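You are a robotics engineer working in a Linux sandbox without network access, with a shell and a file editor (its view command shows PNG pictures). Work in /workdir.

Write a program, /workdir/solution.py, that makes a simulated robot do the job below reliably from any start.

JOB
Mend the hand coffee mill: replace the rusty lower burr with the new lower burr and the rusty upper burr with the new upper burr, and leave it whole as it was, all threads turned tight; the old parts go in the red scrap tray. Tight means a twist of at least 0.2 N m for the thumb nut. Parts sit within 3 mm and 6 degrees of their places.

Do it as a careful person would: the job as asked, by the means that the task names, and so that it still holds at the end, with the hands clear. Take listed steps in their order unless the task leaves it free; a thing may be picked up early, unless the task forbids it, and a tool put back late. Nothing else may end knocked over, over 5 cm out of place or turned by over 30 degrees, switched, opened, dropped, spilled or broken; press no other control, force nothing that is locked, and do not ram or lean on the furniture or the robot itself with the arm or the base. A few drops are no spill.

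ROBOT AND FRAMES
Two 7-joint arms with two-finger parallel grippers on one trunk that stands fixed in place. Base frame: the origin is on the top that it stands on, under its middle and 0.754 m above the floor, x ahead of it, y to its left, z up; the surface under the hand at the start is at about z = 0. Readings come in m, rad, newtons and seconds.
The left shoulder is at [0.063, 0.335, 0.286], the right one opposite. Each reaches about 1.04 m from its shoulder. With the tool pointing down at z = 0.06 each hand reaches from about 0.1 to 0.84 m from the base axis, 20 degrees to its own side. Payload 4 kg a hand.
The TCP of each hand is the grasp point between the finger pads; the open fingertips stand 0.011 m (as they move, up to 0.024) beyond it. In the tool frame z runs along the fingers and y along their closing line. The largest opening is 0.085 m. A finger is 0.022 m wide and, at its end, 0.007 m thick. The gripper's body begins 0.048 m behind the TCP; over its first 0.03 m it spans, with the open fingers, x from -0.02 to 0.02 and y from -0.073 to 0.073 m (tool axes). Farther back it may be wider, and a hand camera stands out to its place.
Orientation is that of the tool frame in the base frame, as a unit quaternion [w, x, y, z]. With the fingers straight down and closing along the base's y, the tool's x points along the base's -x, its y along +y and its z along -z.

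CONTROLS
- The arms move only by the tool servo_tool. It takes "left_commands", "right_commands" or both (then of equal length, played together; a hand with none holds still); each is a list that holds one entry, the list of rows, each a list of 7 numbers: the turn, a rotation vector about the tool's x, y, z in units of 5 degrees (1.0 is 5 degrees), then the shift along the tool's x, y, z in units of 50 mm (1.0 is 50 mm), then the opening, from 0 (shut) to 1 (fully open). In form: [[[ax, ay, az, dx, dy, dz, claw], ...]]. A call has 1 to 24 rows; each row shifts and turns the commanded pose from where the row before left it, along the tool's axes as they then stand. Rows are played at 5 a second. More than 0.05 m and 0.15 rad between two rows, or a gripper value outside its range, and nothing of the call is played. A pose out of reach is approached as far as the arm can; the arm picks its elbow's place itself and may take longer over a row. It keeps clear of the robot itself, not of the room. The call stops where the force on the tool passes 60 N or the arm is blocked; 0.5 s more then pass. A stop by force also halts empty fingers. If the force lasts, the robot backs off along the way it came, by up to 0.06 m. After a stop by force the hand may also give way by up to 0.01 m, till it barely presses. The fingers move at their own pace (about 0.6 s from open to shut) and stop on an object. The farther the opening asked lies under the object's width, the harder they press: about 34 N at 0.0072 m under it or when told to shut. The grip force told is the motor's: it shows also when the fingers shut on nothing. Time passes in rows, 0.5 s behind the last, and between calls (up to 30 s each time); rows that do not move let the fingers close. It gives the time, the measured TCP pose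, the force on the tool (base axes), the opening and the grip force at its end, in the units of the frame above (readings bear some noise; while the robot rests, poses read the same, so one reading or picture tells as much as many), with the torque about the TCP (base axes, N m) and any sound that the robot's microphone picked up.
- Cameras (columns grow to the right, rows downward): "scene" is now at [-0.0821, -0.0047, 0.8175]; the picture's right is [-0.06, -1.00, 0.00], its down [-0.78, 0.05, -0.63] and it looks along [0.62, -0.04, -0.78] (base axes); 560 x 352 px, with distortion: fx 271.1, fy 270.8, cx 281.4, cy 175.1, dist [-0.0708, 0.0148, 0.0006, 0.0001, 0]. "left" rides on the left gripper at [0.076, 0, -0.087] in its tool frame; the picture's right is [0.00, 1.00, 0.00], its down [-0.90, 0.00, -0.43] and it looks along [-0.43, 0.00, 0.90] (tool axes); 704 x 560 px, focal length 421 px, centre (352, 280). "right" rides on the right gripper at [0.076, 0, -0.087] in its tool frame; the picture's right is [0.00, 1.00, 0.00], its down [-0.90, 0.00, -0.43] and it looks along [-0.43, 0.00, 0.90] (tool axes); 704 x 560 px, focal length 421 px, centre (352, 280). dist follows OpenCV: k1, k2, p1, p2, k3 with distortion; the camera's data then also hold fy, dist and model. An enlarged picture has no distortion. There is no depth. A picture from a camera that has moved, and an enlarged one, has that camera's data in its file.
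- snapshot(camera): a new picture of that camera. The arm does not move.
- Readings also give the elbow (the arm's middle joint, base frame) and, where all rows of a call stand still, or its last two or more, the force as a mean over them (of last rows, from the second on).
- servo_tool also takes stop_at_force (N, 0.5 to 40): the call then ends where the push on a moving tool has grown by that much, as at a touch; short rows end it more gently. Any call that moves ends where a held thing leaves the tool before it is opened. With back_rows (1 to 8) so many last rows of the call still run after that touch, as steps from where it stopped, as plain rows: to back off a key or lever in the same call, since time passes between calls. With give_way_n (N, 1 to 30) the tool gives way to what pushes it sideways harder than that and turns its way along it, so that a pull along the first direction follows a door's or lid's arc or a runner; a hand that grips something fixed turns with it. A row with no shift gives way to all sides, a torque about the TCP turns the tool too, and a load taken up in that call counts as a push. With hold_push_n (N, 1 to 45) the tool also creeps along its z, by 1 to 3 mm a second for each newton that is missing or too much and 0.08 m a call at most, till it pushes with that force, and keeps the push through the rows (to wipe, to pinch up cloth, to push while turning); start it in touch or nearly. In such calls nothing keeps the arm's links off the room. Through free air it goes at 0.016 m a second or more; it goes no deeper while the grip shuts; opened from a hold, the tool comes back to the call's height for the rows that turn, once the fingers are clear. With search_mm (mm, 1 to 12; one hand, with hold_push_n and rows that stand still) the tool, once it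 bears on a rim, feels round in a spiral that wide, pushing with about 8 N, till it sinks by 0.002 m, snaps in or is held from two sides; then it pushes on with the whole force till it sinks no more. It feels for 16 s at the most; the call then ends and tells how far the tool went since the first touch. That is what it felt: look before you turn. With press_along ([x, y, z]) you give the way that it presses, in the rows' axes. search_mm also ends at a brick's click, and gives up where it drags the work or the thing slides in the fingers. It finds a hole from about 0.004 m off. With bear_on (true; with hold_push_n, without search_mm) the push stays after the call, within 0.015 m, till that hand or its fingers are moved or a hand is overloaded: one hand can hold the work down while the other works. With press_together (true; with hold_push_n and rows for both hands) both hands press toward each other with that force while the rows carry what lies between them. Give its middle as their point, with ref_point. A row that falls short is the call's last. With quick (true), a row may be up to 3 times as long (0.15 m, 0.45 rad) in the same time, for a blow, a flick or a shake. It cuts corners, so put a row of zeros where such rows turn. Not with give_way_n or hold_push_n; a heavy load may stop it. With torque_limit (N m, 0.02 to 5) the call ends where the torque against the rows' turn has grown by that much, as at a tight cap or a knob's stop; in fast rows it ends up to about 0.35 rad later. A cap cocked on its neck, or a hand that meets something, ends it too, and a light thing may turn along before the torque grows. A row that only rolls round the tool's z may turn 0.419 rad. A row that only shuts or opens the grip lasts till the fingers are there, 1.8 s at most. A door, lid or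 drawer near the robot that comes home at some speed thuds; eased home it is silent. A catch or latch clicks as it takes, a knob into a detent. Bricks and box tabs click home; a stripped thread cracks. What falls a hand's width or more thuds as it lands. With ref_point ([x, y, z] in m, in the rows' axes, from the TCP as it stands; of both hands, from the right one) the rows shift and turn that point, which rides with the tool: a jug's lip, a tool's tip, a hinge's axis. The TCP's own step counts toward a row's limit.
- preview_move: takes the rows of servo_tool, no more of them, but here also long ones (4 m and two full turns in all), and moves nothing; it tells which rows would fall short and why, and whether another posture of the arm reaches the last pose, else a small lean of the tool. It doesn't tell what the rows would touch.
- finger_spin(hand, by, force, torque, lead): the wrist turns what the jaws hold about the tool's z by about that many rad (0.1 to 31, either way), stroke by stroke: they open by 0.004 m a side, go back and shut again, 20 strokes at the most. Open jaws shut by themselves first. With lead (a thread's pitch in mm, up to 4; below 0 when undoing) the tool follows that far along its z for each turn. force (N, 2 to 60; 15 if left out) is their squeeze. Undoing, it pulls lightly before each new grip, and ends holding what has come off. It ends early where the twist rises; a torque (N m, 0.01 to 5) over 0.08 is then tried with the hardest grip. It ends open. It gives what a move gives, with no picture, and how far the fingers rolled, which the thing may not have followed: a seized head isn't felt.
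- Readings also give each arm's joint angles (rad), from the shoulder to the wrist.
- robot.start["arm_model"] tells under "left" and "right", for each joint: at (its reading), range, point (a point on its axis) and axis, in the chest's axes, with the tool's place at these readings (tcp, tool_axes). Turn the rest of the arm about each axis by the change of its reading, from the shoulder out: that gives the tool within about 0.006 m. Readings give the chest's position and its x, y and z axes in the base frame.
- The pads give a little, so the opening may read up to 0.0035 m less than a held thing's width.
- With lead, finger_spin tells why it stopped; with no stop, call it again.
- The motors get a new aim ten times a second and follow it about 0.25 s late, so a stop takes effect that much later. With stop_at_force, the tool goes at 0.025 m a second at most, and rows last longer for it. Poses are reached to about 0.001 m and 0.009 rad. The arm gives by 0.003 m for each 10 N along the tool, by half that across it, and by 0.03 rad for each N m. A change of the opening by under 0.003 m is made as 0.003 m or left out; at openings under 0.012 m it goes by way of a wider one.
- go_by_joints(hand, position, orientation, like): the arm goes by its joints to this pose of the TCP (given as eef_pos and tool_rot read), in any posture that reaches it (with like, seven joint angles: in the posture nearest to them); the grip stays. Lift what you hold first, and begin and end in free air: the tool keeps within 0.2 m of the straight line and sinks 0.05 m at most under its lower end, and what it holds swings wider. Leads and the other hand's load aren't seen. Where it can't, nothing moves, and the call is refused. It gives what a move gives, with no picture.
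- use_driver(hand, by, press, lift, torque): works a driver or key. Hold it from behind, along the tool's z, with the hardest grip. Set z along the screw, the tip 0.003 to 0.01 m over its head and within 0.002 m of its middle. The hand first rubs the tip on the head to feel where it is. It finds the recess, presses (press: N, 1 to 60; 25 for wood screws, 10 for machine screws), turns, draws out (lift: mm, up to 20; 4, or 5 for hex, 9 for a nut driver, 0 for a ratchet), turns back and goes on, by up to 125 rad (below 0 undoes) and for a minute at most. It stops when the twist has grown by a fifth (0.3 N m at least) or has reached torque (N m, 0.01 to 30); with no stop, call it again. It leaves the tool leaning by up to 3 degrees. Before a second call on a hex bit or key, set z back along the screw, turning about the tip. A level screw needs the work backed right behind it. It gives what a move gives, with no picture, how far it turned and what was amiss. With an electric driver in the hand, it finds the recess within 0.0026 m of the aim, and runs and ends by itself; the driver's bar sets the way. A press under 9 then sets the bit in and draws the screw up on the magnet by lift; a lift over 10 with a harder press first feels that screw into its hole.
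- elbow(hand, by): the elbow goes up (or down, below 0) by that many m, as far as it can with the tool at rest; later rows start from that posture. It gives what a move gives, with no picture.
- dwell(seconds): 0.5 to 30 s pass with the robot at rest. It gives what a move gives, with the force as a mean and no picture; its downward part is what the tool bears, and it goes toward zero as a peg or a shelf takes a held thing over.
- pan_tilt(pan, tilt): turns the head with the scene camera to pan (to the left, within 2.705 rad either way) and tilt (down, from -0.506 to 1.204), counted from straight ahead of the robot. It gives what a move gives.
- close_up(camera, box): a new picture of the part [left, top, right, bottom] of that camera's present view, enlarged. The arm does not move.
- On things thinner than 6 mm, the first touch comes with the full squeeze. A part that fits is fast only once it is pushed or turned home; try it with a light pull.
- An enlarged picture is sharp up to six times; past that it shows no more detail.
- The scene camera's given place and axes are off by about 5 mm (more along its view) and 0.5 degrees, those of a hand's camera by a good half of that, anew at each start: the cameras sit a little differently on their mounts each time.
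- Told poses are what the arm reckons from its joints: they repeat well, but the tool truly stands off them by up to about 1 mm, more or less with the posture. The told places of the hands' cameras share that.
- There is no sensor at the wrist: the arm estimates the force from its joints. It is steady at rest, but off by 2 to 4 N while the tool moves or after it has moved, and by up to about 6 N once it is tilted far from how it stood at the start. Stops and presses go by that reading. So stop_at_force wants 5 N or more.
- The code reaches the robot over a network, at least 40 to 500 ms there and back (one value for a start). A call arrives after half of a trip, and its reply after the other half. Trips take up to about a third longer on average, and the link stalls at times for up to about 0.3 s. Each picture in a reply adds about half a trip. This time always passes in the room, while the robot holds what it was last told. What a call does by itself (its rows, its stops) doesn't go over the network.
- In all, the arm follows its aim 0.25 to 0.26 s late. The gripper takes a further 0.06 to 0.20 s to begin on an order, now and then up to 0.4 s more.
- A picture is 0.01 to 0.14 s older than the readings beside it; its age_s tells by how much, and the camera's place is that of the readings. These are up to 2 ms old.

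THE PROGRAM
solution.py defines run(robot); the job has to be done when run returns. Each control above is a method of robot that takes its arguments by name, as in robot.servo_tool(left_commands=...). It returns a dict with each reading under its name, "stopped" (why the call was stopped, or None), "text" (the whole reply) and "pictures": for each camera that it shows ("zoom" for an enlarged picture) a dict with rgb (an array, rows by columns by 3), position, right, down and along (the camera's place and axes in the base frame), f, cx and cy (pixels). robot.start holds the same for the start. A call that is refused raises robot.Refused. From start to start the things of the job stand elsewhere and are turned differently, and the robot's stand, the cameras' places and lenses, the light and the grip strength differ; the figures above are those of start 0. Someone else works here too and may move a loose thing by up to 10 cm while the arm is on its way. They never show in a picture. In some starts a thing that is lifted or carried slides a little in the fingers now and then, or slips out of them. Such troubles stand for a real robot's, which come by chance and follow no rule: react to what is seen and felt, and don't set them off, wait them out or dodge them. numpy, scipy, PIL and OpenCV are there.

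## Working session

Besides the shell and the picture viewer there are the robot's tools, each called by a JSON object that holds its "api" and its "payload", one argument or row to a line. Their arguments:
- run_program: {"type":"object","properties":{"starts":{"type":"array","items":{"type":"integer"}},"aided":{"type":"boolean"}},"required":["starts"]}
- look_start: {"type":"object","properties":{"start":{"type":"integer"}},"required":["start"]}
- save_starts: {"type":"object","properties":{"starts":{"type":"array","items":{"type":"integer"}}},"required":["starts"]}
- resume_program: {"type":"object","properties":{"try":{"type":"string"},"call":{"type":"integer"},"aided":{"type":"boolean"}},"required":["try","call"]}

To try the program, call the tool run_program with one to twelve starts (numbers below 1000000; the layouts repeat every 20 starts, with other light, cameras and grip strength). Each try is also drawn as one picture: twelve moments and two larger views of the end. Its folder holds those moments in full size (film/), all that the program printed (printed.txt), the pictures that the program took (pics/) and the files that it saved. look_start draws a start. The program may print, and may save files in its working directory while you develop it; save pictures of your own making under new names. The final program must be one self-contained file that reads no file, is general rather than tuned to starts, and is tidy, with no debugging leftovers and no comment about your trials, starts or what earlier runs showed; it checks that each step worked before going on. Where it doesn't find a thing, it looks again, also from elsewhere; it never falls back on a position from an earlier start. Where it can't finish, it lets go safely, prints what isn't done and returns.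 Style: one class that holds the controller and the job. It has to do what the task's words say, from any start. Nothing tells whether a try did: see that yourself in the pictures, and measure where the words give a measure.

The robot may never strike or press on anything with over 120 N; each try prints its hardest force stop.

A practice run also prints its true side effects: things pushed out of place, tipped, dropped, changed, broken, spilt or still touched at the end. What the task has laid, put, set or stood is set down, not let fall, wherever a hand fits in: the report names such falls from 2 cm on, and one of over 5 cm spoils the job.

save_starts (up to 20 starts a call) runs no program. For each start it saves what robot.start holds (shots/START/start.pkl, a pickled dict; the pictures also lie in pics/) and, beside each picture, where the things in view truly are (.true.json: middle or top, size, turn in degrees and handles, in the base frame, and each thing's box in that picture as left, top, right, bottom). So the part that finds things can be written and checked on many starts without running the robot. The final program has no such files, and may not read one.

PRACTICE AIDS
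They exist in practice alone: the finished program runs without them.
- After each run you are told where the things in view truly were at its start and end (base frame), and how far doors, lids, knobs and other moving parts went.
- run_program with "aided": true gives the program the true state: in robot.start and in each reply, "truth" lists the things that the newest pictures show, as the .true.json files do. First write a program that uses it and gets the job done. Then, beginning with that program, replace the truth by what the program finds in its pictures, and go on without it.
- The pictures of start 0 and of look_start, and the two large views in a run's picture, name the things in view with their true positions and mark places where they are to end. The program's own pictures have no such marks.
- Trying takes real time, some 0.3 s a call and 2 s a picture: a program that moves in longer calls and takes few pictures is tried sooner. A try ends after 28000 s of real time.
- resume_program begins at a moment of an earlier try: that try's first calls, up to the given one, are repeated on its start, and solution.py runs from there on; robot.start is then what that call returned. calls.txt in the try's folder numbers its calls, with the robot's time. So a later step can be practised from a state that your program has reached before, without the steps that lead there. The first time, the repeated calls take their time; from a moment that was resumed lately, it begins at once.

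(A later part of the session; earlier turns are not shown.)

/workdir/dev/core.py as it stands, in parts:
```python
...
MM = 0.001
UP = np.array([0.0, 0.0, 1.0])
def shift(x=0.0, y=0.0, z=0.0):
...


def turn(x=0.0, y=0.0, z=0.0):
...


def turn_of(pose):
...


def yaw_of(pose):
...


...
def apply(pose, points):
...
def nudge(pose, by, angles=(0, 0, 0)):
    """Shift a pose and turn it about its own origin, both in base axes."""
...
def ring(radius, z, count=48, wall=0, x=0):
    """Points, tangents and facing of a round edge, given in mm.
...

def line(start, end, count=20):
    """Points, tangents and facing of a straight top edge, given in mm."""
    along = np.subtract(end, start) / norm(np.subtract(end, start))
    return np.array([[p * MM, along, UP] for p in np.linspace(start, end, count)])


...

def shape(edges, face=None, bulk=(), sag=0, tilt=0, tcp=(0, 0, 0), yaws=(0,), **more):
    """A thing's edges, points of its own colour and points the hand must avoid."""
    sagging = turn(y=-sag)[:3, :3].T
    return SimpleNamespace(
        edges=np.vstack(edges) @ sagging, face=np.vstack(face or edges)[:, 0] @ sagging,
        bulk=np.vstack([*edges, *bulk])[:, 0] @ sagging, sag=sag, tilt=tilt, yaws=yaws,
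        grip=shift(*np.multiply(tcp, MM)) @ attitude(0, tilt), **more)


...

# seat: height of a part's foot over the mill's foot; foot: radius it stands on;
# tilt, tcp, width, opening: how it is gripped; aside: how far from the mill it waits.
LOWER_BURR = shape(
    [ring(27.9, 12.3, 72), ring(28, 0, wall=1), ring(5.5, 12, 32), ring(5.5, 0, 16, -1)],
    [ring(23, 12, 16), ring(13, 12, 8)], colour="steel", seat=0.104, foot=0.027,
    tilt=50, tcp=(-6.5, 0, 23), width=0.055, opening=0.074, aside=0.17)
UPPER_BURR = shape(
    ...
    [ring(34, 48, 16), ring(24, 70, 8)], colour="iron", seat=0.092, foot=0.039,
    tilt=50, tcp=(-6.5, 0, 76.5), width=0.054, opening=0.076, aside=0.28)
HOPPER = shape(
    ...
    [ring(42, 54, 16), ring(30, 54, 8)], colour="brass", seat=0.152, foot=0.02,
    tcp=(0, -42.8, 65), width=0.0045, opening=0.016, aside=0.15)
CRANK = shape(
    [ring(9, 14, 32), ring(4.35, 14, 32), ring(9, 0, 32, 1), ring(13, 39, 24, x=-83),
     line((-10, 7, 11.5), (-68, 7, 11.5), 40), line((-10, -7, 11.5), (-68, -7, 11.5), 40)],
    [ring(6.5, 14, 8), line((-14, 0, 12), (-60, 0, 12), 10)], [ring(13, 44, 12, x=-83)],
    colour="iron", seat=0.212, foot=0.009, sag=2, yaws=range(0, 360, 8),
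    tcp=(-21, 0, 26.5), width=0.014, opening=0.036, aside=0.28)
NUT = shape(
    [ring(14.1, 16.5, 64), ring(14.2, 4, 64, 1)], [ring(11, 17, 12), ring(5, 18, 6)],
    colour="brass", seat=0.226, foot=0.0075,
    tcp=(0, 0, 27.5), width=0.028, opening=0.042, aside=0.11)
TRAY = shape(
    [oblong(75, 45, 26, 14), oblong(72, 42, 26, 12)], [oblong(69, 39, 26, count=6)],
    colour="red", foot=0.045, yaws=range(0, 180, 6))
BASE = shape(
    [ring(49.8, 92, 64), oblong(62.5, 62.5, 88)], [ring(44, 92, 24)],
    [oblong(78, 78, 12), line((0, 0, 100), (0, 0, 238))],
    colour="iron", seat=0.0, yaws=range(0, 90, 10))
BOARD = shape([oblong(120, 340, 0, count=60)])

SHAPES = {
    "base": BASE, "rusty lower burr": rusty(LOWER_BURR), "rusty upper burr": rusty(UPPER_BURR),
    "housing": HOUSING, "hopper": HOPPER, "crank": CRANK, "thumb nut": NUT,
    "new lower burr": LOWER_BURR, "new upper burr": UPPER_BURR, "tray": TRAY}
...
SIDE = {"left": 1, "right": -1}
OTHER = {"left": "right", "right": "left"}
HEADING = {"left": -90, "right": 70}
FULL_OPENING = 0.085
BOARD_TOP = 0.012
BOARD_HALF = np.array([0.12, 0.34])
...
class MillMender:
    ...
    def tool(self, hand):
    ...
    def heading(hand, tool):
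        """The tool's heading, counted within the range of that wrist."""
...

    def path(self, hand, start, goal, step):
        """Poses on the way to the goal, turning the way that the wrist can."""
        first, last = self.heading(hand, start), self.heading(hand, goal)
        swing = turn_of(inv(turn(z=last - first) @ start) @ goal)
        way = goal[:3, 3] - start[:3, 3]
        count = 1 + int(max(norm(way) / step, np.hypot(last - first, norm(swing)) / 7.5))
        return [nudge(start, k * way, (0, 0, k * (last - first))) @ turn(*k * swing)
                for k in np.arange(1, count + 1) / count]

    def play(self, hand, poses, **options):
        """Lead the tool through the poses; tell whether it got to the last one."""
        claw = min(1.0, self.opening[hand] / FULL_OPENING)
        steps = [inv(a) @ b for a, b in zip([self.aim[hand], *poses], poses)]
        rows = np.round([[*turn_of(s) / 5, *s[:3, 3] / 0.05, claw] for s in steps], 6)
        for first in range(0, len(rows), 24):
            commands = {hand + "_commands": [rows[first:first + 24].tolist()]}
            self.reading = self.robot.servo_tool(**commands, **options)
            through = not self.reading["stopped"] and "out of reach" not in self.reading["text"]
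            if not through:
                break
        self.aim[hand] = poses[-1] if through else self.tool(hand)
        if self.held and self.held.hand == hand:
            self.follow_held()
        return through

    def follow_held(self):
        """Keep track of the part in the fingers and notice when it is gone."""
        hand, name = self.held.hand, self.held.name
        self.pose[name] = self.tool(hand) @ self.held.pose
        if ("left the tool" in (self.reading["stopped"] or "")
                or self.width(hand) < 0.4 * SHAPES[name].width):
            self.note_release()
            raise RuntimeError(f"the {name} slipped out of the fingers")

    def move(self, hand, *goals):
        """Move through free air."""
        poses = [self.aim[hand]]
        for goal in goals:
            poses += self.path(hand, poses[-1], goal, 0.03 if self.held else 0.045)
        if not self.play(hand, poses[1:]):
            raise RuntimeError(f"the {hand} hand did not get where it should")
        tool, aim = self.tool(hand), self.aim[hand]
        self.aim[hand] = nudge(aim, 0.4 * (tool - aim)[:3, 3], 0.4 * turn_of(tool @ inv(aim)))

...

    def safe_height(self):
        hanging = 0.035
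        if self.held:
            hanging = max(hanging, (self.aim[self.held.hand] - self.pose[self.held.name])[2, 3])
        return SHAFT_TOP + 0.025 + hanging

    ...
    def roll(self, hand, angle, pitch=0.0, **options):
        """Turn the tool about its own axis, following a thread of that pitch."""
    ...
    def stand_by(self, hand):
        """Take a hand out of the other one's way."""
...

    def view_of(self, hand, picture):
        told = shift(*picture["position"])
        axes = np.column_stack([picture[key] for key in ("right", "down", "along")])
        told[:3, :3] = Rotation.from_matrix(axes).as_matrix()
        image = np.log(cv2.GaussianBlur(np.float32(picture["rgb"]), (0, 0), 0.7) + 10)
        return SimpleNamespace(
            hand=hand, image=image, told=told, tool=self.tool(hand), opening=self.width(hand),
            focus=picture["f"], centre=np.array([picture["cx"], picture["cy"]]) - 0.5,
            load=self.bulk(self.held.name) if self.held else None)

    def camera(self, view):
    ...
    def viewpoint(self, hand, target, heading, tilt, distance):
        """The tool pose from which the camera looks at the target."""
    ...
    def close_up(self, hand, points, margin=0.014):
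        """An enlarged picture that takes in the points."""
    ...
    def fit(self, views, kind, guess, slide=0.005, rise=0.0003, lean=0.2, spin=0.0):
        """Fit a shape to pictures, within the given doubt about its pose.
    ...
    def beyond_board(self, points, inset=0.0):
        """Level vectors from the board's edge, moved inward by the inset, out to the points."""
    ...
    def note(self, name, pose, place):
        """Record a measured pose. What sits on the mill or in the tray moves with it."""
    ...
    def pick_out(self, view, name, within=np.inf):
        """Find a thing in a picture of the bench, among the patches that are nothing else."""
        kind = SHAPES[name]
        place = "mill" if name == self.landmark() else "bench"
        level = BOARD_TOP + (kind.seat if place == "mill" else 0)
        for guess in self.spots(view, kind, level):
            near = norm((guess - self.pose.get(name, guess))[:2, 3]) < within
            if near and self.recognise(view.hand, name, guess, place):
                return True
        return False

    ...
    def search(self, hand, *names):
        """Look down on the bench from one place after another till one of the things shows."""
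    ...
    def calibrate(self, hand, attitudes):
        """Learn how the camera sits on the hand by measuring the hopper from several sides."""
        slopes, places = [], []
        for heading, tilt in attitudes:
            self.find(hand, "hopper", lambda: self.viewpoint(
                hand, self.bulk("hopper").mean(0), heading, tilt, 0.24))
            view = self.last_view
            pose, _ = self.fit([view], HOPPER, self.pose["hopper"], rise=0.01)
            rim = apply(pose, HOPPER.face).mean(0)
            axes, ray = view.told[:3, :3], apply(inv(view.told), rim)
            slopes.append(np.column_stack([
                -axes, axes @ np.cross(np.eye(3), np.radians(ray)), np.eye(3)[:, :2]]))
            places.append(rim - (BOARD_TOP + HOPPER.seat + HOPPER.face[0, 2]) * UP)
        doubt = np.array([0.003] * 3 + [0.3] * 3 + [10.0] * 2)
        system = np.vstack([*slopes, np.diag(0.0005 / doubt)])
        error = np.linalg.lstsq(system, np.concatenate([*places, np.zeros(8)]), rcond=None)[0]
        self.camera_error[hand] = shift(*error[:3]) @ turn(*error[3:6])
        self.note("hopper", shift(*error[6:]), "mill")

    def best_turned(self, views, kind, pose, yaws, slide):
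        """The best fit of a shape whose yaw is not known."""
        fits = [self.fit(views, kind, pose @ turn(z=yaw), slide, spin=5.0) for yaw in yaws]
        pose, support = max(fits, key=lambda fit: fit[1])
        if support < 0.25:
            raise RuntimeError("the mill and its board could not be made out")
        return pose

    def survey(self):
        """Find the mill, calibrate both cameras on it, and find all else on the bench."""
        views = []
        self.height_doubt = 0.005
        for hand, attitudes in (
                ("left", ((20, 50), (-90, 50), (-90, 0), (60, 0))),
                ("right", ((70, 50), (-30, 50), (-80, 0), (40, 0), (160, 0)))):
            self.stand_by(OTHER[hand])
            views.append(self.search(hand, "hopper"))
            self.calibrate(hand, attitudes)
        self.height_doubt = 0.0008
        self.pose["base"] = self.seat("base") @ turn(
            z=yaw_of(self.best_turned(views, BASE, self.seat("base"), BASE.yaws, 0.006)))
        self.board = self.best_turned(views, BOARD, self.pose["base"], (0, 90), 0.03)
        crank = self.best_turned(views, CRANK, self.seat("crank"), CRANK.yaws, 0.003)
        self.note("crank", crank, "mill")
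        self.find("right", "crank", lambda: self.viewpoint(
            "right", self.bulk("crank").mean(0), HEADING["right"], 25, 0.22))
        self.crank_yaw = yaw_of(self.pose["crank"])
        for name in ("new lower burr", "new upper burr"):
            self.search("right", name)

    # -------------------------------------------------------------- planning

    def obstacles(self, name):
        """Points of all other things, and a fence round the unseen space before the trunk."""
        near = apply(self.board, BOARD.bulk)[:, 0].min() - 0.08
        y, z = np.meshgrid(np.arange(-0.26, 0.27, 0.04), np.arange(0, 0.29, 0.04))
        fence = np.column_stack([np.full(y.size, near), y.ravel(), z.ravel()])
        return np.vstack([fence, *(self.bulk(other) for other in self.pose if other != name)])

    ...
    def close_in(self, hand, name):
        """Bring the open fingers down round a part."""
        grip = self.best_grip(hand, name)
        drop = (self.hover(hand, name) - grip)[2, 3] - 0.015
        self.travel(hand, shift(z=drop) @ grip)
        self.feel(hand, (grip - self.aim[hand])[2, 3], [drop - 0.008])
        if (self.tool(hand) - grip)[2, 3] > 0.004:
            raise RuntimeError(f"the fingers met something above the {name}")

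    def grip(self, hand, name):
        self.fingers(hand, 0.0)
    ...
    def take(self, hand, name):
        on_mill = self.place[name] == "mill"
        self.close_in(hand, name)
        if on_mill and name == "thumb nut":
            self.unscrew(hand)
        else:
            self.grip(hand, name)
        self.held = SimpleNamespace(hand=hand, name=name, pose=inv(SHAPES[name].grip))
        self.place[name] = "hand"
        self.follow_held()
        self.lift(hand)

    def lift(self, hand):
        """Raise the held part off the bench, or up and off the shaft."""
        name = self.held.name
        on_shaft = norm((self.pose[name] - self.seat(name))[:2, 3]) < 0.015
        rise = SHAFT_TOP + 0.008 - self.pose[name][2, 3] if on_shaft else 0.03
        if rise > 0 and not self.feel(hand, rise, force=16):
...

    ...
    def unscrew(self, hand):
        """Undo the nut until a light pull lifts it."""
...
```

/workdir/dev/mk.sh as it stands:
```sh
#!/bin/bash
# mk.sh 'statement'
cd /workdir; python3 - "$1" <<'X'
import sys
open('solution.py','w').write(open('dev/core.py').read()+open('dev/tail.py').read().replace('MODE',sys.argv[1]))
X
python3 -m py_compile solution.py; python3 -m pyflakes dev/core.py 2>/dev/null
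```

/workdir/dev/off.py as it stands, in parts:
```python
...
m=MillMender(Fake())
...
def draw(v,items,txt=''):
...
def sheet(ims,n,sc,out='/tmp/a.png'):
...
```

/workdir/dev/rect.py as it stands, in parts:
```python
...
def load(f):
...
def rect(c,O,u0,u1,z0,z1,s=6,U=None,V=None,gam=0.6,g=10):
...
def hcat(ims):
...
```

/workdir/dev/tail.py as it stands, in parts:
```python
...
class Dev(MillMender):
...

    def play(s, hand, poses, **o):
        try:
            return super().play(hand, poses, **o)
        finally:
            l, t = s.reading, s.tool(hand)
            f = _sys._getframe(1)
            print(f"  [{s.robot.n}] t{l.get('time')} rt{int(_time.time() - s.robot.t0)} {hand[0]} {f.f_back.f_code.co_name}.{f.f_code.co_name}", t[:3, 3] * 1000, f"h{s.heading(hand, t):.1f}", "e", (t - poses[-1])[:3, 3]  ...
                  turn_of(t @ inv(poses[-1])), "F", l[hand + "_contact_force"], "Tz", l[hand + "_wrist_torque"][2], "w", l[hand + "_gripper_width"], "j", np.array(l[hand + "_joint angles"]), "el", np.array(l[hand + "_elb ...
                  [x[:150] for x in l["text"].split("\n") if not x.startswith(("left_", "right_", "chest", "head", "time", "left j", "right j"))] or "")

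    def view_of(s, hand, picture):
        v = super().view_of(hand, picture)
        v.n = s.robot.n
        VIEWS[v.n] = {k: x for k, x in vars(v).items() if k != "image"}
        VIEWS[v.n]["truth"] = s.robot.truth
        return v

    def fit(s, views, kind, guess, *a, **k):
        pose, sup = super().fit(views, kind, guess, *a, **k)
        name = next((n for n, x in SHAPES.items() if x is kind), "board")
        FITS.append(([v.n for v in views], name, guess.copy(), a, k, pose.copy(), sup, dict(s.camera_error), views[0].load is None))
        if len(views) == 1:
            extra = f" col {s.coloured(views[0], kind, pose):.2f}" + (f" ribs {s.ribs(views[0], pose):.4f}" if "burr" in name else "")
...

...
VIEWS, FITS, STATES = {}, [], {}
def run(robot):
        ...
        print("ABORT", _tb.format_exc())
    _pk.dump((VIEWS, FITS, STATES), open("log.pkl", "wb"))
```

View /tmp/a.png

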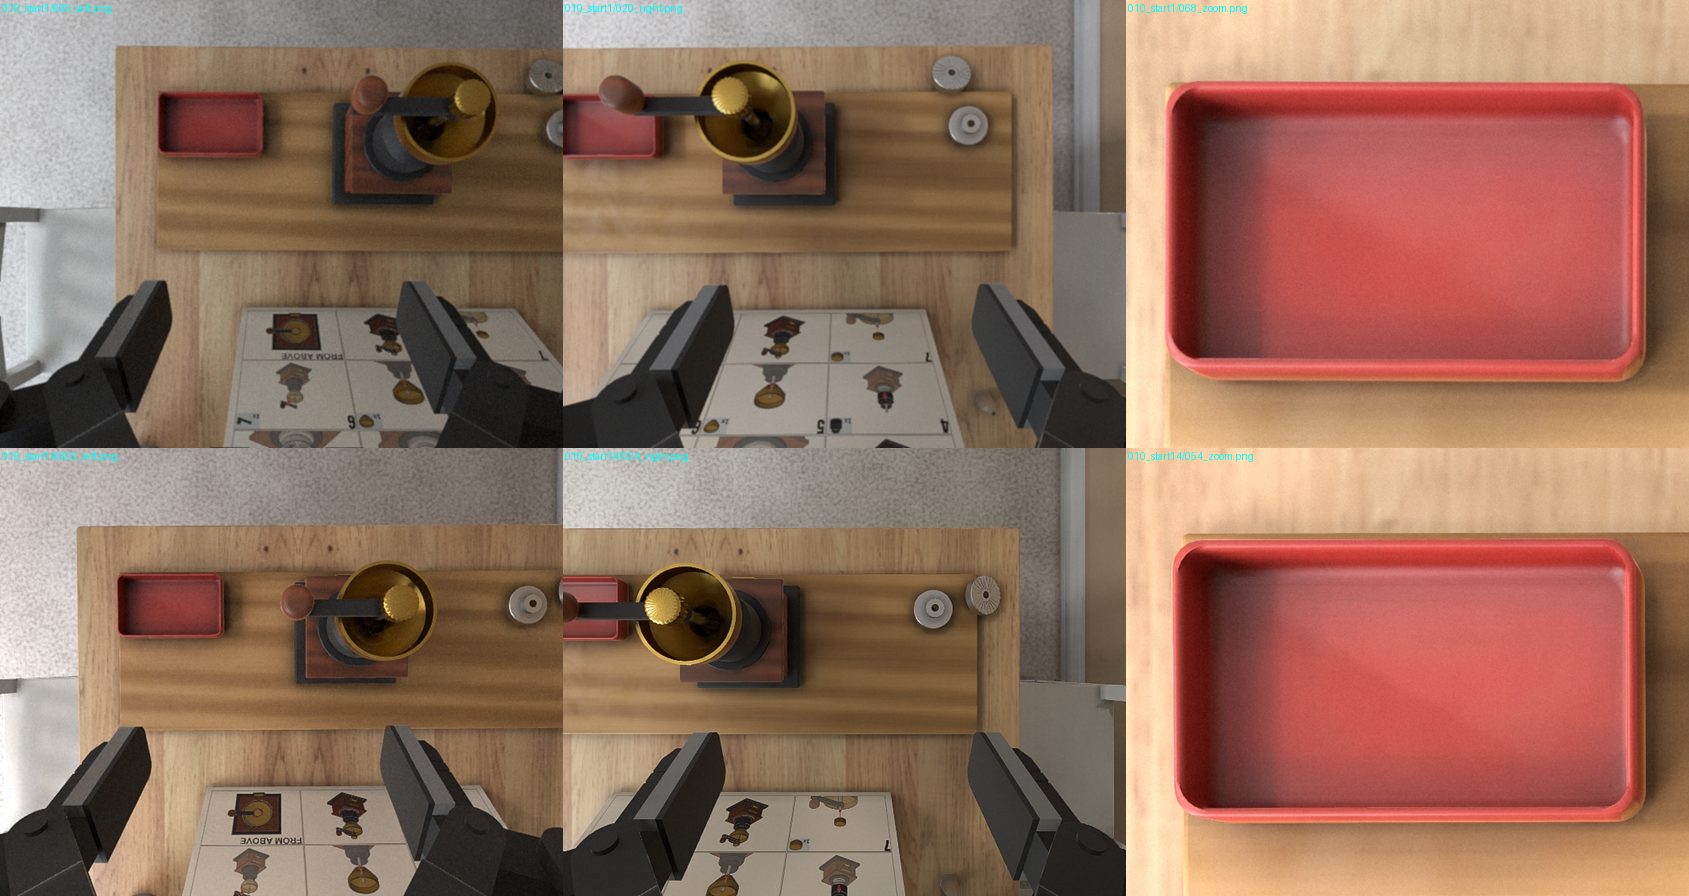

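```bash
cd /workdir/dev; cat >> off.py <<'E'
import glob,os
class Run:
    def __init__(s,d):
        s.d='/workdir/runs/'+d; s.views,s.fits,s.states=pickle.load(open(s.d+'/log.pkl','rb'))
        fs=sorted(f[:-4] for f in glob.glob(s.d+'/pics/*.png') if not os.path.basename(f).startswith('000'))
        s.file=dict(zip(sorted(k for k in s.views if k),fs))
    def view(s,n):
        c=load(s.file[n]); v=m.view_of('left',c); vars(v).update(s.views[n]); v.rgb=c['rgb']
        f=[f for f in s.fits if max(f[0])>=n]; m.camera_error=dict((f[0] if f else s.fits[-1])[7])
        return v
    def show(s,ns,n=5,sc=0.55):
        ims=[]
        for k in ns:
            v=s.view(k); F=[f for f in s.fits if f[0]==[k]]
            if F:
                f=max(F,key=lambda f:f[6])
                if f[8]: v.load=None
                ims.append(draw(v,[(SHAPES.get(f[1],CRANK),f[5])],f'{k} {f[1]} {f[6]:.2f}'))
            else: ims.append(draw(v,[],str(k)))
        sheet(ims,n,sc); return ims
E
python3 - <<'E'
from off import *
from rect import rect,hcat
r=Run('010_start14'); v=r.view(45); c=load(r.file[45]); T=m.camera(v)
c.update(position=T[:3,3],right=T[:3,0],down=T[:3,1],along=T[:3,2])
a=rect(c,(.545,.275,.038),-85,85,-55,55,s=6,U=(0,-1,0),V=(1,0,0))
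v=r.view(33); c=load(r.file[33]); T=m.camera(v)
c.update(position=T[:3,3],right=T[:3,0],down=T[:3,1],along=T[:3,2])
b=rect(c,(.505,.02,.2355),-110,30,-55,55,s=6,U=(0,-1,0),V=(1,0,0))
cv2.imwrite('/tmp/a.png',hcat([a,b]))
E
```

```text
(no output)
```

View /tmp/a.png

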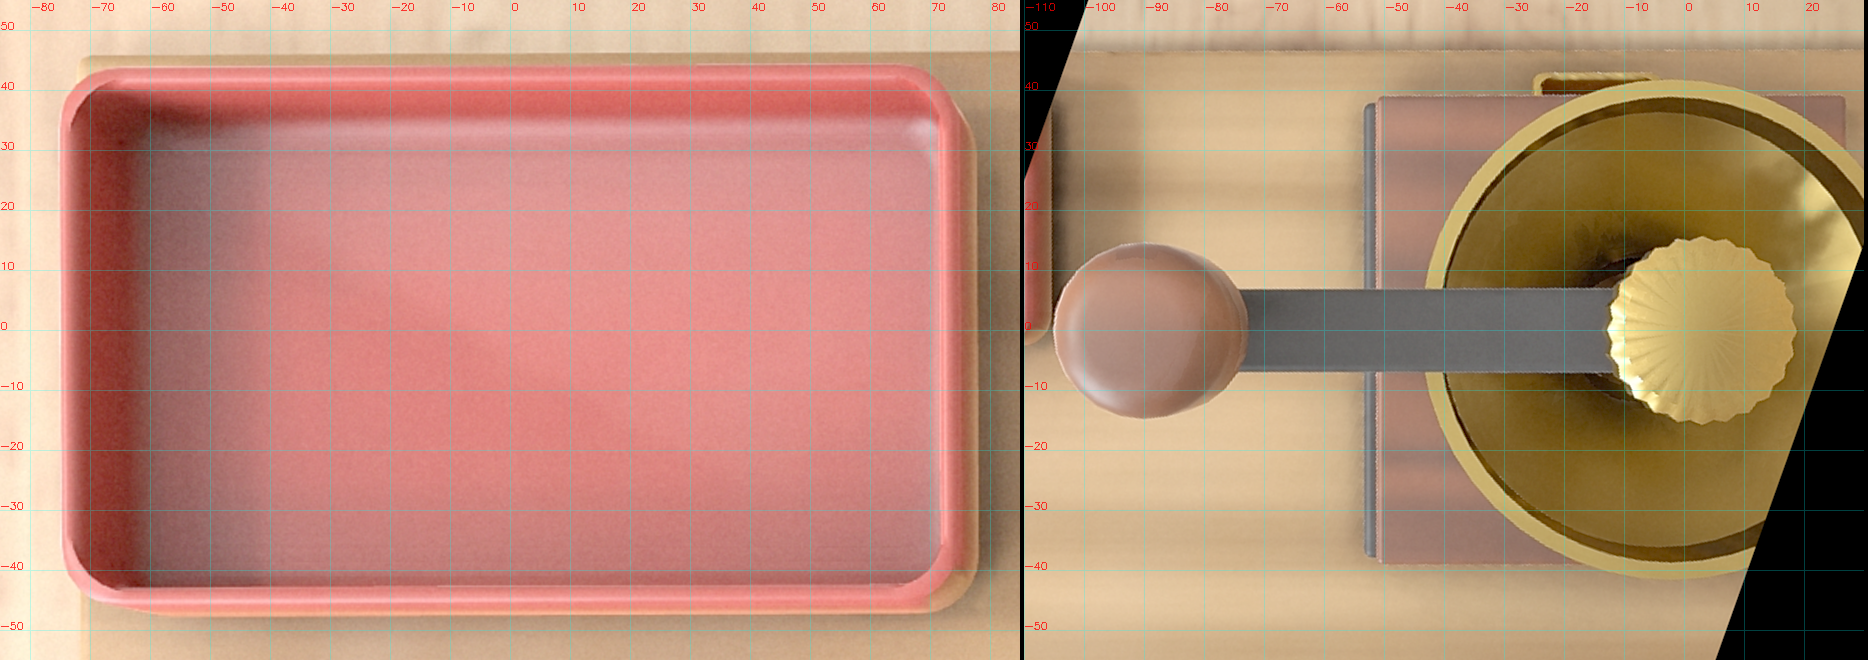

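```bash
cd /workdir; cat > dev/ed.py <<'E'
class Ed:
    def __init__(s,f='/workdir/dev/core.py'): s.f=f; s.s=open(f).read()
    def rep(s,old,new):
        assert s.s.count(old)==1,(s.s.count(old),old)
        s.s=s.s.replace(old,new)
    def between(s,x,y,new):
        assert s.s.count(x)==1,(s.s.count(x),x)
        i=s.s.index(x); j=s.s.index(y,i); s.s=s.s[:i]+new+s.s[j:]
    def save(s): open(s.f,'w').write(s.s)
E
cd dev; python3 - <<'E'
from ed import Ed
e=Ed()
e.between('def line(','def shape(','''def line(start, end, count=20, wall=0):
    """The same for a straight edge; the outside lies to its right."""
    along = np.subtract(end, start) / norm(np.subtract(end, start))
    facing = wall * np.cross(along, UP) if wall else UP
    return np.array([[p * MM, along, facing] for p in np.linspace(start, end, count)])


def oblong(x, y, z, count=20, wall=0):
    """The same for an oblong with these half sides, less its corners."""
    u, v = x - 9, y - 9
    return np.vstack([line((s * u, s * y, z), (-s * u, s * y, z), count, wall) for s in (-1, 1)]
                     + [line((s * x, -s * v, z), (s * x, s * v, z), count, wall) for s in (-1, 1)])


''')
e.between('CRANK = shape(','NUT = shape','''CRANK_ARM = shape(
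    [line((-15, side, 11.5), (-66, side, 11.5), 40) for side in (-7, 7)],
    bulk=[ring(13, 44, 12, x=-83)])
CRANK = shape(
    [ring(9, 14, 32), ring(4.35, 14, 32), ring(9, 0, 16, 1), CRANK_ARM.edges],
    [ring(6.5, 14, 8), line((-14, 0, 12), (-60, 0, 12), 10)], [ring(13, 44, 12, x=-83)],
    colour="iron", seat=0.212, foot=0.009, sag=2, yaws=range(0, 360, 8),
    tcp=(-21, 0, 26.5), width=0.014, opening=0.036, aside=0.28, back=0)
''')
e.rep('aside=0.11)','aside=0.11, back=0)'); e.rep('aside=0.15)','aside=0.15, back=0.04)'); e.rep('opening=0.076, aside=0.28)','opening=0.076, aside=0.28, back=0.14)')
e.s=e.s.replace('aside=0.17)','aside=0.17, back=0.14)')
e.rep('''# seat: height of a part's foot over the mill's foot; foot: radius it stands on;
# tilt, tcp, width, opening: how it is gripped; aside: how far from the mill it waits.''','''# seat: height of a part's foot over the mill's foot; foot: radius it stands on;
# sag: how it tips when loose; tilt, tcp, width, opening: how it is gripped;
# aside: how far from the mill it waits; back: how far it is held back to see past it.''')
e.between('TRAY = shape(','SHAPES = {','''TRAY = shape(
    [oblong(75, 45, 25, wall=-1), oblong(75, 45, 1.5, wall=1), oblong(72, 42, 25, 10, 1)],
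    [oblong(69, 39, 26, 6)], colour="red", foot=0.045, yaws=range(0, 180, 6))
BASE = shape(
    [ring(49.8, 92, 64), ring(34.2, 97.5, 48)], [ring(44, 92, 24)],
    [ring(88, 88), ring(106, 12), ring(5, 238, 4)], colour="iron", seat=0.0)
BOARD = shape([oblong(120, 340, 0, 60)])

''')
e.between('    def path(','    def play','''    def path(self, hand, start, goal, step, turn_step=7.5):
        """Poses on the way to the goal, turning the way that the wrist can."""
        swivel = self.heading(hand, goal) - self.heading(hand, start)
        swing = turn_of(inv(turn(z=swivel) @ start) @ goal)
        way = goal[:3, 3] - start[:3, 3]
        count = 1 + int(max(norm(way) / step, np.hypot(swivel, norm(swing)) / turn_step))
        return [nudge(start, k * way, (0, 0, k * swivel)) @ turn(*k * swing)
                for k in np.arange(1, count + 1) / count]

''')
e.rep('''        if self.held and self.held.hand == hand:
            self.follow_held()
        return through
''','''        self.follow_held(hand)
        return through
''')
e.rep('''    def follow_held(self):''','''    def follow_held(self, hand):''')
e.rep('''        hand, name = self.held.hand, self.held.name
        self.pose[name] = self.tool''','''        if not self.held or self.held.hand != hand:
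            return
        name = self.held.name
        self.pose[name] = self.tool''')
e.between('    def move(','    def safe_height','''    def move(self, hand, goal):
        """Move in a straight line through free air."""
        if not self.play(hand, self.path(hand, self.aim[hand], goal, 0.03 if self.held else 0.045)):
            raise RuntimeError(f"the {hand} hand did not get where it should")

    def swing(self, hand, goal):
        """Move by the joints, in short stretches, keeping the elbow up."""
        side = SIDE[hand]
        upright = max(goal[2, 2], self.aim[hand][2, 2]) < -0.99
        for pose in self.path(hand, self.aim[hand], goal, 0.45, 360 if upright else 45):
            x, y = pose[:2, 3] - SHOULDER * (1, side)
            bearing = np.arctan2(y, x)
            wrist = np.radians(self.heading(hand, pose)) - bearing
            self.reading = self.robot.go_by_joints(
                hand=hand, position=pose[:3, 3].tolist(),
                orientation=np.roll(Rotation.from_matrix(pose[:3, :3]).as_quat(), 1).tolist(),
                like=[-side * bearing, 0.4, 0, 1.5, 0, 1.2, -side * wrist])
            self.aim[hand] = self.tool(hand) if self.reading["stopped"] else pose
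            self.follow_held(hand)
            if self.reading["stopped"]:
                raise RuntimeError(f"the {hand} hand did not get where it should")

    def travel(self, hand, goal):
        """Go up, across over everything on the bench, and down to the goal."""
        start, level = self.aim[hand], self.safe_height()
        turning = norm(turn_of(inv(start) @ goal)) > 18
        if turning or norm((goal - start)[:2, 3]) > 0.03:
            if start[2, 3] < level - 0.003:
                self.move(hand, shift(z=level - start[2, 3]) @ start)
            across = self.move if self.held and not turning else self.swing
            across(hand, shift(z=max(0, level - goal[2, 3])) @ goal)
        self.move(hand, goal)

''')
e.rep('FULL_OPENING = 0.085\n','SHOULDER = np.array([0.063, 0.335])\nFULL_OPENING = 0.085\n')
e.between('''        on_mill = self.place[name] == "mill"
        self.close_in''','    def lift(','''        grip = self.close_in(hand, name)
        if self.place[name] == "mill" and name == "thumb nut":
            self.unscrew(hand)
            grip = self.tool(hand)
        else:
            self.grip(hand, name)
        x, _, z = (inv(self.tool(hand)) @ grip)[:3, 3]
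        pose = shift(x, 0, z) @ inv(SHAPES[name].grip)
        self.held = SimpleNamespace(hand=hand, name=name, pose=pose)
        self.place[name] = "hand"
        self.follow_held(hand)
        self.lift(hand)

''')
e.rep('''met something above the {name}")
''','''met something above the {name}")
        return grip
''')
e.rep('heading, tilt, 0.24))','heading, tilt, 0.2 + 0.0007 * tilt))')
e.between('    def best_turned','    # -------------------------------------------------------------- planning','''    def best_turned(self, views, kind, pose, yaws, slide):
        """The best fit of a shape whose yaw is not known."""
        fits = [self.fit(views, kind, pose @ turn(z=yaw), slide, spin=5.0) for yaw in yaws]
        pose, support = max(fits, key=lambda fit: fit[1])
        if support < 0.3:
            raise RuntimeError("the mill and its board could not be made out")
        return pose

    def measure_crank(self, hand):
        """The yaw of the crank under the thumb nut."""
        seat = self.seat("crank")
        self.travel(hand, self.viewpoint(hand, seat[:3, 3], HEADING[hand], 25, 0.26))
        view = self.close_up(hand, apply(seat, ring(60, 12)[:, 0]))
        return yaw_of(self.best_turned([view], CRANK_ARM, seat, range(0, 360, 4), 0.0015))

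    def survey(self):
        """Find the mill, calibrate both cameras on it, and find all else on the bench."""
        views = []
        self.height_doubt = 0.005
        for hand, attitudes in (
                ("left", ((0, 50), (30, 0), (-90, 0), (-90, 50))),
                ("right", ((-70, 0), (160, 0), (45, 0), (70, 50)))):
            self.stand_by(OTHER[hand])
            views.append(self.search(hand, "hopper"))
            self.calibrate(hand, attitudes)
        self.height_doubt = 0.0008
        self.board = self.best_turned(views, BOARD, self.seat("base"), range(-20, 21, 5), 0.03)
        self.crank_yaw = self.measure_crank("right")
        self.note("crank", turn(z=self.crank_yaw), "mill")
        for name in ("new lower burr", "new upper burr"):
            self.search("right", name)

''')
e.rep('''            if near and self.recognise''','''            if self.board is not None:
                near &= norm(self.beyond_board(guess[:3, 3])) < 0.12
            if near and self.recognise''')
e.save()
t=Ed('/workdir/dev/tail.py')
t.between('    def play(s','    def view_of','''    def play(s, hand, poses, **o):
        try:
            return super().play(hand, poses, **o)
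        finally:
            s.log(hand, poses[-1])

    def swing(s, hand, goal):
        try:
            return super().swing(hand, goal)
        finally:
            s.log(hand, goal)

    def log(s, hand, goal):
        l, t = s.reading, s.tool(hand)
        f = _sys._getframe(2)
        print(f"  [{s.robot.n}] t{l.get('time')} rt{int(_time.time() - s.robot.t0)} {hand[0]} {f.f_back.f_code.co_name}.{f.f_code.co_name}", t[:3, 3] * 1000, f"h{s.heading(hand, t):.1f}", "e", (t - goal)[:3, 3] * 1000,
              turn_of(t @ inv(goal)), "F", l[hand + "_contact_force"], "Tz", l[hand + "_wrist_torque"][2], "w", l[hand + "_gripper_width"], "j", np.array(l[hand + "_joint angles"]), "el", np.array(l[hand + "_elbow"]) * 100,
              [x[:150] for x in l["text"].split("\\n") if not x.startswith(("left_", "right_", "chest", "head", "time", "left j", "right j"))] or "")

''')
t.rep('if len(views) == 1:','if name != "board":')
t.rep('''    _pk.dump((VIEWS''','''    print(("." * 99 + "\\n") * 0 + " " * 1800 + "END")
    _pk.dump((VIEWS''')
t.save()
E
./mk.sh 'm.survey(); m.stand_by("right"); m.search("left","tray")'
```

```text
(no output)
```

{"api": "run_program", "payload": {
  "starts": [0,1,19],
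  "aided": true
}}

```text
start 0: the program ran to its end; ended at 182 s after 77 calls; force stops 0; side effects: none; picture: runs/011_start0/film.png
truly, at the start (base frame, m): new lower burr middle [0.486, -0.175, 0.019], turned 176.0 degrees; new upper burr middle [0.545, -0.25, 0.023], turned 90.0 degrees; burr housing middle [0.505, 0.02, 0.139], turned 90.0 degrees; bean hopper middle [0.505, 0.02, 0.191], turned 90.0 degrees; mill crank middle [0.505, 0.064, 0.246], turned 90.0 degrees; thumb nut middle [0.505, 0.02, 0.247], turned 90.0 degrees; rusty upper burr middle [0.505, 0.02, 0.14], turned 90.0 degrees; mill scrap top [0.545, 0.275, 0.016], turned 90.0 degrees; coffee mill leaflet middle [0.175, 0.02, 0.133], turned 90.0 degrees; coffee mill base middle [0.508, 0.02, 0.131], turned 90.0 degrees
truly, at the end (base frame, m): new lower burr middle [0.486, -0.175, 0.019], turned 176.0 degrees; new upper burr middle [0.545, -0.25, 0.023], turned 90.0 degrees; burr housing middle [0.505, 0.02, 0.139], turned 90.0 degrees; bean hopper middle [0.505, 0.02, 0.191], turned 90.0 degrees; mill crank middle [0.505, 0.064, 0.246], turned 90.0 degrees; thumb nut middle [0.505, 0.02, 0.247], turned 90.0 degrees; rusty upper burr middle [0.505, 0.02, 0.14], turned 90.0 degrees; mill scrap top [0.545, 0.275, 0.016], turned 90.0 degrees; coffee mill base middle [0.508, 0.02, 0.131], turned 90.0 degrees; coffee mill leaflet middle [0.175, 0.02, 0.133], turned 90.0 degrees; oak work board middle [0.48, 0.02, 0.006], turned 90.0 degrees; red scrap tray middle [0.545, 0.275, 0.025], turned 90.0 degrees
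[ 449.8 -369.7  359.8] h60.0 e [-0.2  0.3 -0.2] [-0.1 -0.3  0. ] F [1.2, -0.2, -3.4] Tz 0.03 w 0.0853 j [-0.5  0.1 -0.   1.7 -0.4  1.3  1.6] el [ 10.2 -35.8  70.4] 
  [74] t179.3 rt167 l search.travel [421.8 120.4 407.9] h0.0 e [ 0.4 -0.3 -0.5] [0.2 0.  0. ] F [-1.8, 1.0, -0.1] Tz 0.02 w 0.0853 j [ 0.2  0.  -0.5  1.6  0.3  1.2 -0.8] el [ 6.3 33.6 70.7] 
  [75] t180.5 rt168 l travel.move [421.9 120.7 407.9] h0.0 e [ 0.5 -0.  -0.5] [0.2 0.  0. ] F [-1.7, 1.0, 0.0] Tz 0.01 w 0.0853 j [ 0.2  0.  -0.5  1.6  0.3  1.2 -0.8] el [ 6.3 33.6 70.7] 
 FIT [77] tray sup 0.62 col 0.75 [544.7 274.9  11. ] lean 0.1 yaw 90.3 moved [-1.8  1.2 -1. ] TRUE [0.545, 0.275, 0.025] [0.012, 0.038] yaw 90.0 tilt 0
                                                                                                                                                                                                                                                                                                                                                                                                                                                                                                                                                                                                                                                                                                                                                                                                                                                                                                                                                                                                                                                                                                                                                                                                                                                                                                                                                                                                                                                                                                                                                                                                                                                                                                                                                                        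                                                                                                END

start 1: the program ran to its end; ended at 146 s after 67 calls; force stops 0; side effects: none; picture: runs/011_start1/film.png
truly, at the start (base frame, m): new lower burr middle [0.674, -0.278, 0.013], turned -77.0 degrees; new upper burr middle [0.595, -0.3, 0.023], turned 90.0 degrees; burr housing middle [0.555, -0.03, 0.139], turned 90.0 degrees; bean hopper middle [0.555, -0.03, 0.191], turned 90.0 degrees; mill crank middle [0.555, 0.014, 0.246], turned 90.0 degrees; thumb nut middle [0.555, -0.03, 0.247], turned 90.0 degrees; mill scrap top [0.595, 0.225, 0.016], turned 90.0 degrees; coffee mill leaflet middle [0.225, -0.03, 0.133], turned 90.0 degrees; coffee mill base middle [0.558, -0.03, 0.131], turned 90.0 degrees; oak work board middle [0.53, -0.03, 0.006], turned 90.0 degrees
truly, at the end (base frame, m): new lower burr middle [0.674, -0.278, 0.013], turned -77.0 degrees; new upper burr middle [0.595, -0.3, 0.023], turned 90.0 degrees; burr housing middle [0.555, -0.03, 0.139], turned 90.0 degrees; bean hopper middle [0.555, -0.03, 0.191], turned 90.0 degrees; mill crank middle [0.555, 0.014, 0.246], turned 90.0 degrees; thumb nut middle [0.555, -0.03, 0.247], turned 90.0 degrees; rusty upper burr middle [0.555, -0.03, 0.14], turned 90.0 degrees; mill scrap top [0.595, 0.225, 0.016], turned 90.0 degrees; coffee mill base middle [0.558, -0.03, 0.131], turned 90.0 degrees; coffee mill leaflet middle [0.225, -0.03, 0.133], turned 90.0 degrees; icing tip middle [0.18, -0.33, 0.019], turned 99.0 degrees; red scrap tray middle [0.595, 0.225, 0.025], turned 90.0 degrees; oak work board middle [0.53, -0.03, 0.006], turned 90.0 degrees
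-369.4  359.6] h59.9 e [ 0.   0.6 -0.4] [-0.2  0.1 -0.1] F [-0.8, 0.1, 0.1] Tz -0.04 w 0.0853 j [-0.5  0.1 -0.1  1.7 -0.4  1.3  1.6] el [ 10.2 -35.9  70.3] 
  [64] t143.5 rt134 l search.travel [421.6 120.9 409. ] h-0.2 e [ 0.2 -0.4  0.4] [ 0.3  0.2 -0.2] F [-0.1, 2.7, 1.3] Tz -0.28 w 0.0853 j [ 0.2  0.  -0.5  1.6  0.3  1.2 -0.8] el [ 6.3 33.6 70.7] 
  [65] t144.6 rt135 l travel.move [421.6 121.1 409. ] h-0.2 e [ 0.2 -0.2  0.4] [ 0.3  0.2 -0.2] F [0.3, 2.5, 1.2] Tz -0.27 w 0.0853 j [ 0.2  0.  -0.5  1.6  0.3  1.2 -0.8] el [ 6.3 33.6 70.7] 
 FIT [67] tray sup 0.73 col 0.82 [595.7 225.   11.6] lean 0.0 yaw 89.7 moved [ 2.1  0.6 -0.4] TRUE [0.595, 0.225, 0.025] [0.012, 0.038] yaw 90.0 tilt 0
                                                                                                                                                                                                                                                                                                                                                                                                                                                                                                                                                                                                                                                                                                                                                                                                                                                                                                                                                                                                                                                                                                                                                                                                                                                                                                                                                                                                                                                                                                                                                                                                                                                                                                                                                                        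                                                                                                END

start 19: the program ran to its end; ended at 137 s after 67 calls; force stops 0; side effects: none; picture: runs/011_start19/film.png
truly, at the start (base frame, m): new lower burr middle [0.638, -0.241, 0.007], turned -92.0 degrees; new upper burr middle [0.545, -0.25, 0.023], turned 90.0 degrees; burr housing middle [0.505, 0.02, 0.139], turned 90.0 degrees; bean hopper middle [0.505, 0.02, 0.191], turned 90.0 degrees; mill crank middle [0.505, 0.064, 0.246], turned 90.0 degrees; thumb nut middle [0.505, 0.02, 0.247], turned 90.0 degrees; rusty upper burr middle [0.505, 0.02, 0.14], turned 90.0 degrees; mill scrap top [0.545, 0.275, 0.016], turned 90.0 degrees; coffee mill leaflet middle [0.175, 0.02, 0.133], turned 90.0 degrees; coffee mill base middle [0.508, 0.02, 0.131], turned 90.0 degrees; oak work board middle [0.48, 0.02, 0.006], turned 90.0 degrees
truly, at the end (base frame, m): new lower burr middle [0.638, -0.241, 0.007], turned -92.0 degrees; new upper burr middle [0.545, -0.25, 0.023], turned 90.0 degrees; burr housing middle [0.505, 0.02, 0.139], turned 90.0 degrees; bean hopper middle [0.505, 0.02, 0.191], turned 90.0 degrees; mill crank middle [0.505, 0.064, 0.246], turned 90.0 degrees; thumb nut middle [0.505, 0.02, 0.247], turned 90.0 degrees; rusty upper burr middle [0.505, 0.02, 0.14], turned 90.0 degrees; mill scrap top [0.545, 0.275, 0.016], turned 90.0 degrees; coffee mill base middle [0.508, 0.02, 0.131], turned 90.0 degrees; coffee mill leaflet middle [0.175, 0.02, 0.133], turned 90.0 degrees; oak work board middle [0.48, 0.02, 0.006], turned 90.0 degrees; red scrap tray middle [0.545, 0.275, 0.025], turned 90.0 degrees
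5 -370.1  359.5] h59.9 e [-0.5 -0.1 -0.5] [ 0.2  0.2 -0.1] F [1.8, 1.0, 1.1] Tz -0.05 w 0.0853 j [-0.5  0.1 -0.   1.7 -0.4  1.4  1.6] el [ 10.4 -35.8  70.3] 
  [64] t135.2 rt127 l search.travel [421.7 120.1 408. ] h-0.2 e [-0.4  0.  -0.4] [ 0.   0.  -0.2] F [0.7, 2.9, 0.0] Tz -0.16 w 0.0853 j [ 0.2  0.  -0.5  1.6  0.3  1.2 -0.8] el [ 6.3 33.6 70.7] 
  [65] t136.1 rt128 l travel.move [421.8 120.4 408. ] h-0.2 e [-0.3  0.3 -0.4] [ 0.   0.  -0.2] F [0.7, 3.0, 0.2] Tz -0.16 w 0.0853 j [ 0.2  0.  -0.5  1.6  0.3  1.2 -0.8] el [ 6.3 33.6 70.7] 
 FIT [67] tray sup 0.67 col 0.75 [547.7 275.1  10.9] lean 0.1 yaw 89.8 moved [-0.8  2.6 -1.1] TRUE [0.545, 0.275, 0.025] [0.012, 0.038] yaw 90.0 tilt 0
                                                                                                                                                                                                                                                                                                                                                                                                                                                                                                                                                                                                                                                                                                                                                                                                                                                                                                                                                                                                                                                                                                                                                                                                                                                                                                                                                                                                                                                                                                                                                                                                                                                                                                                                                                        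                                                                                                END
```

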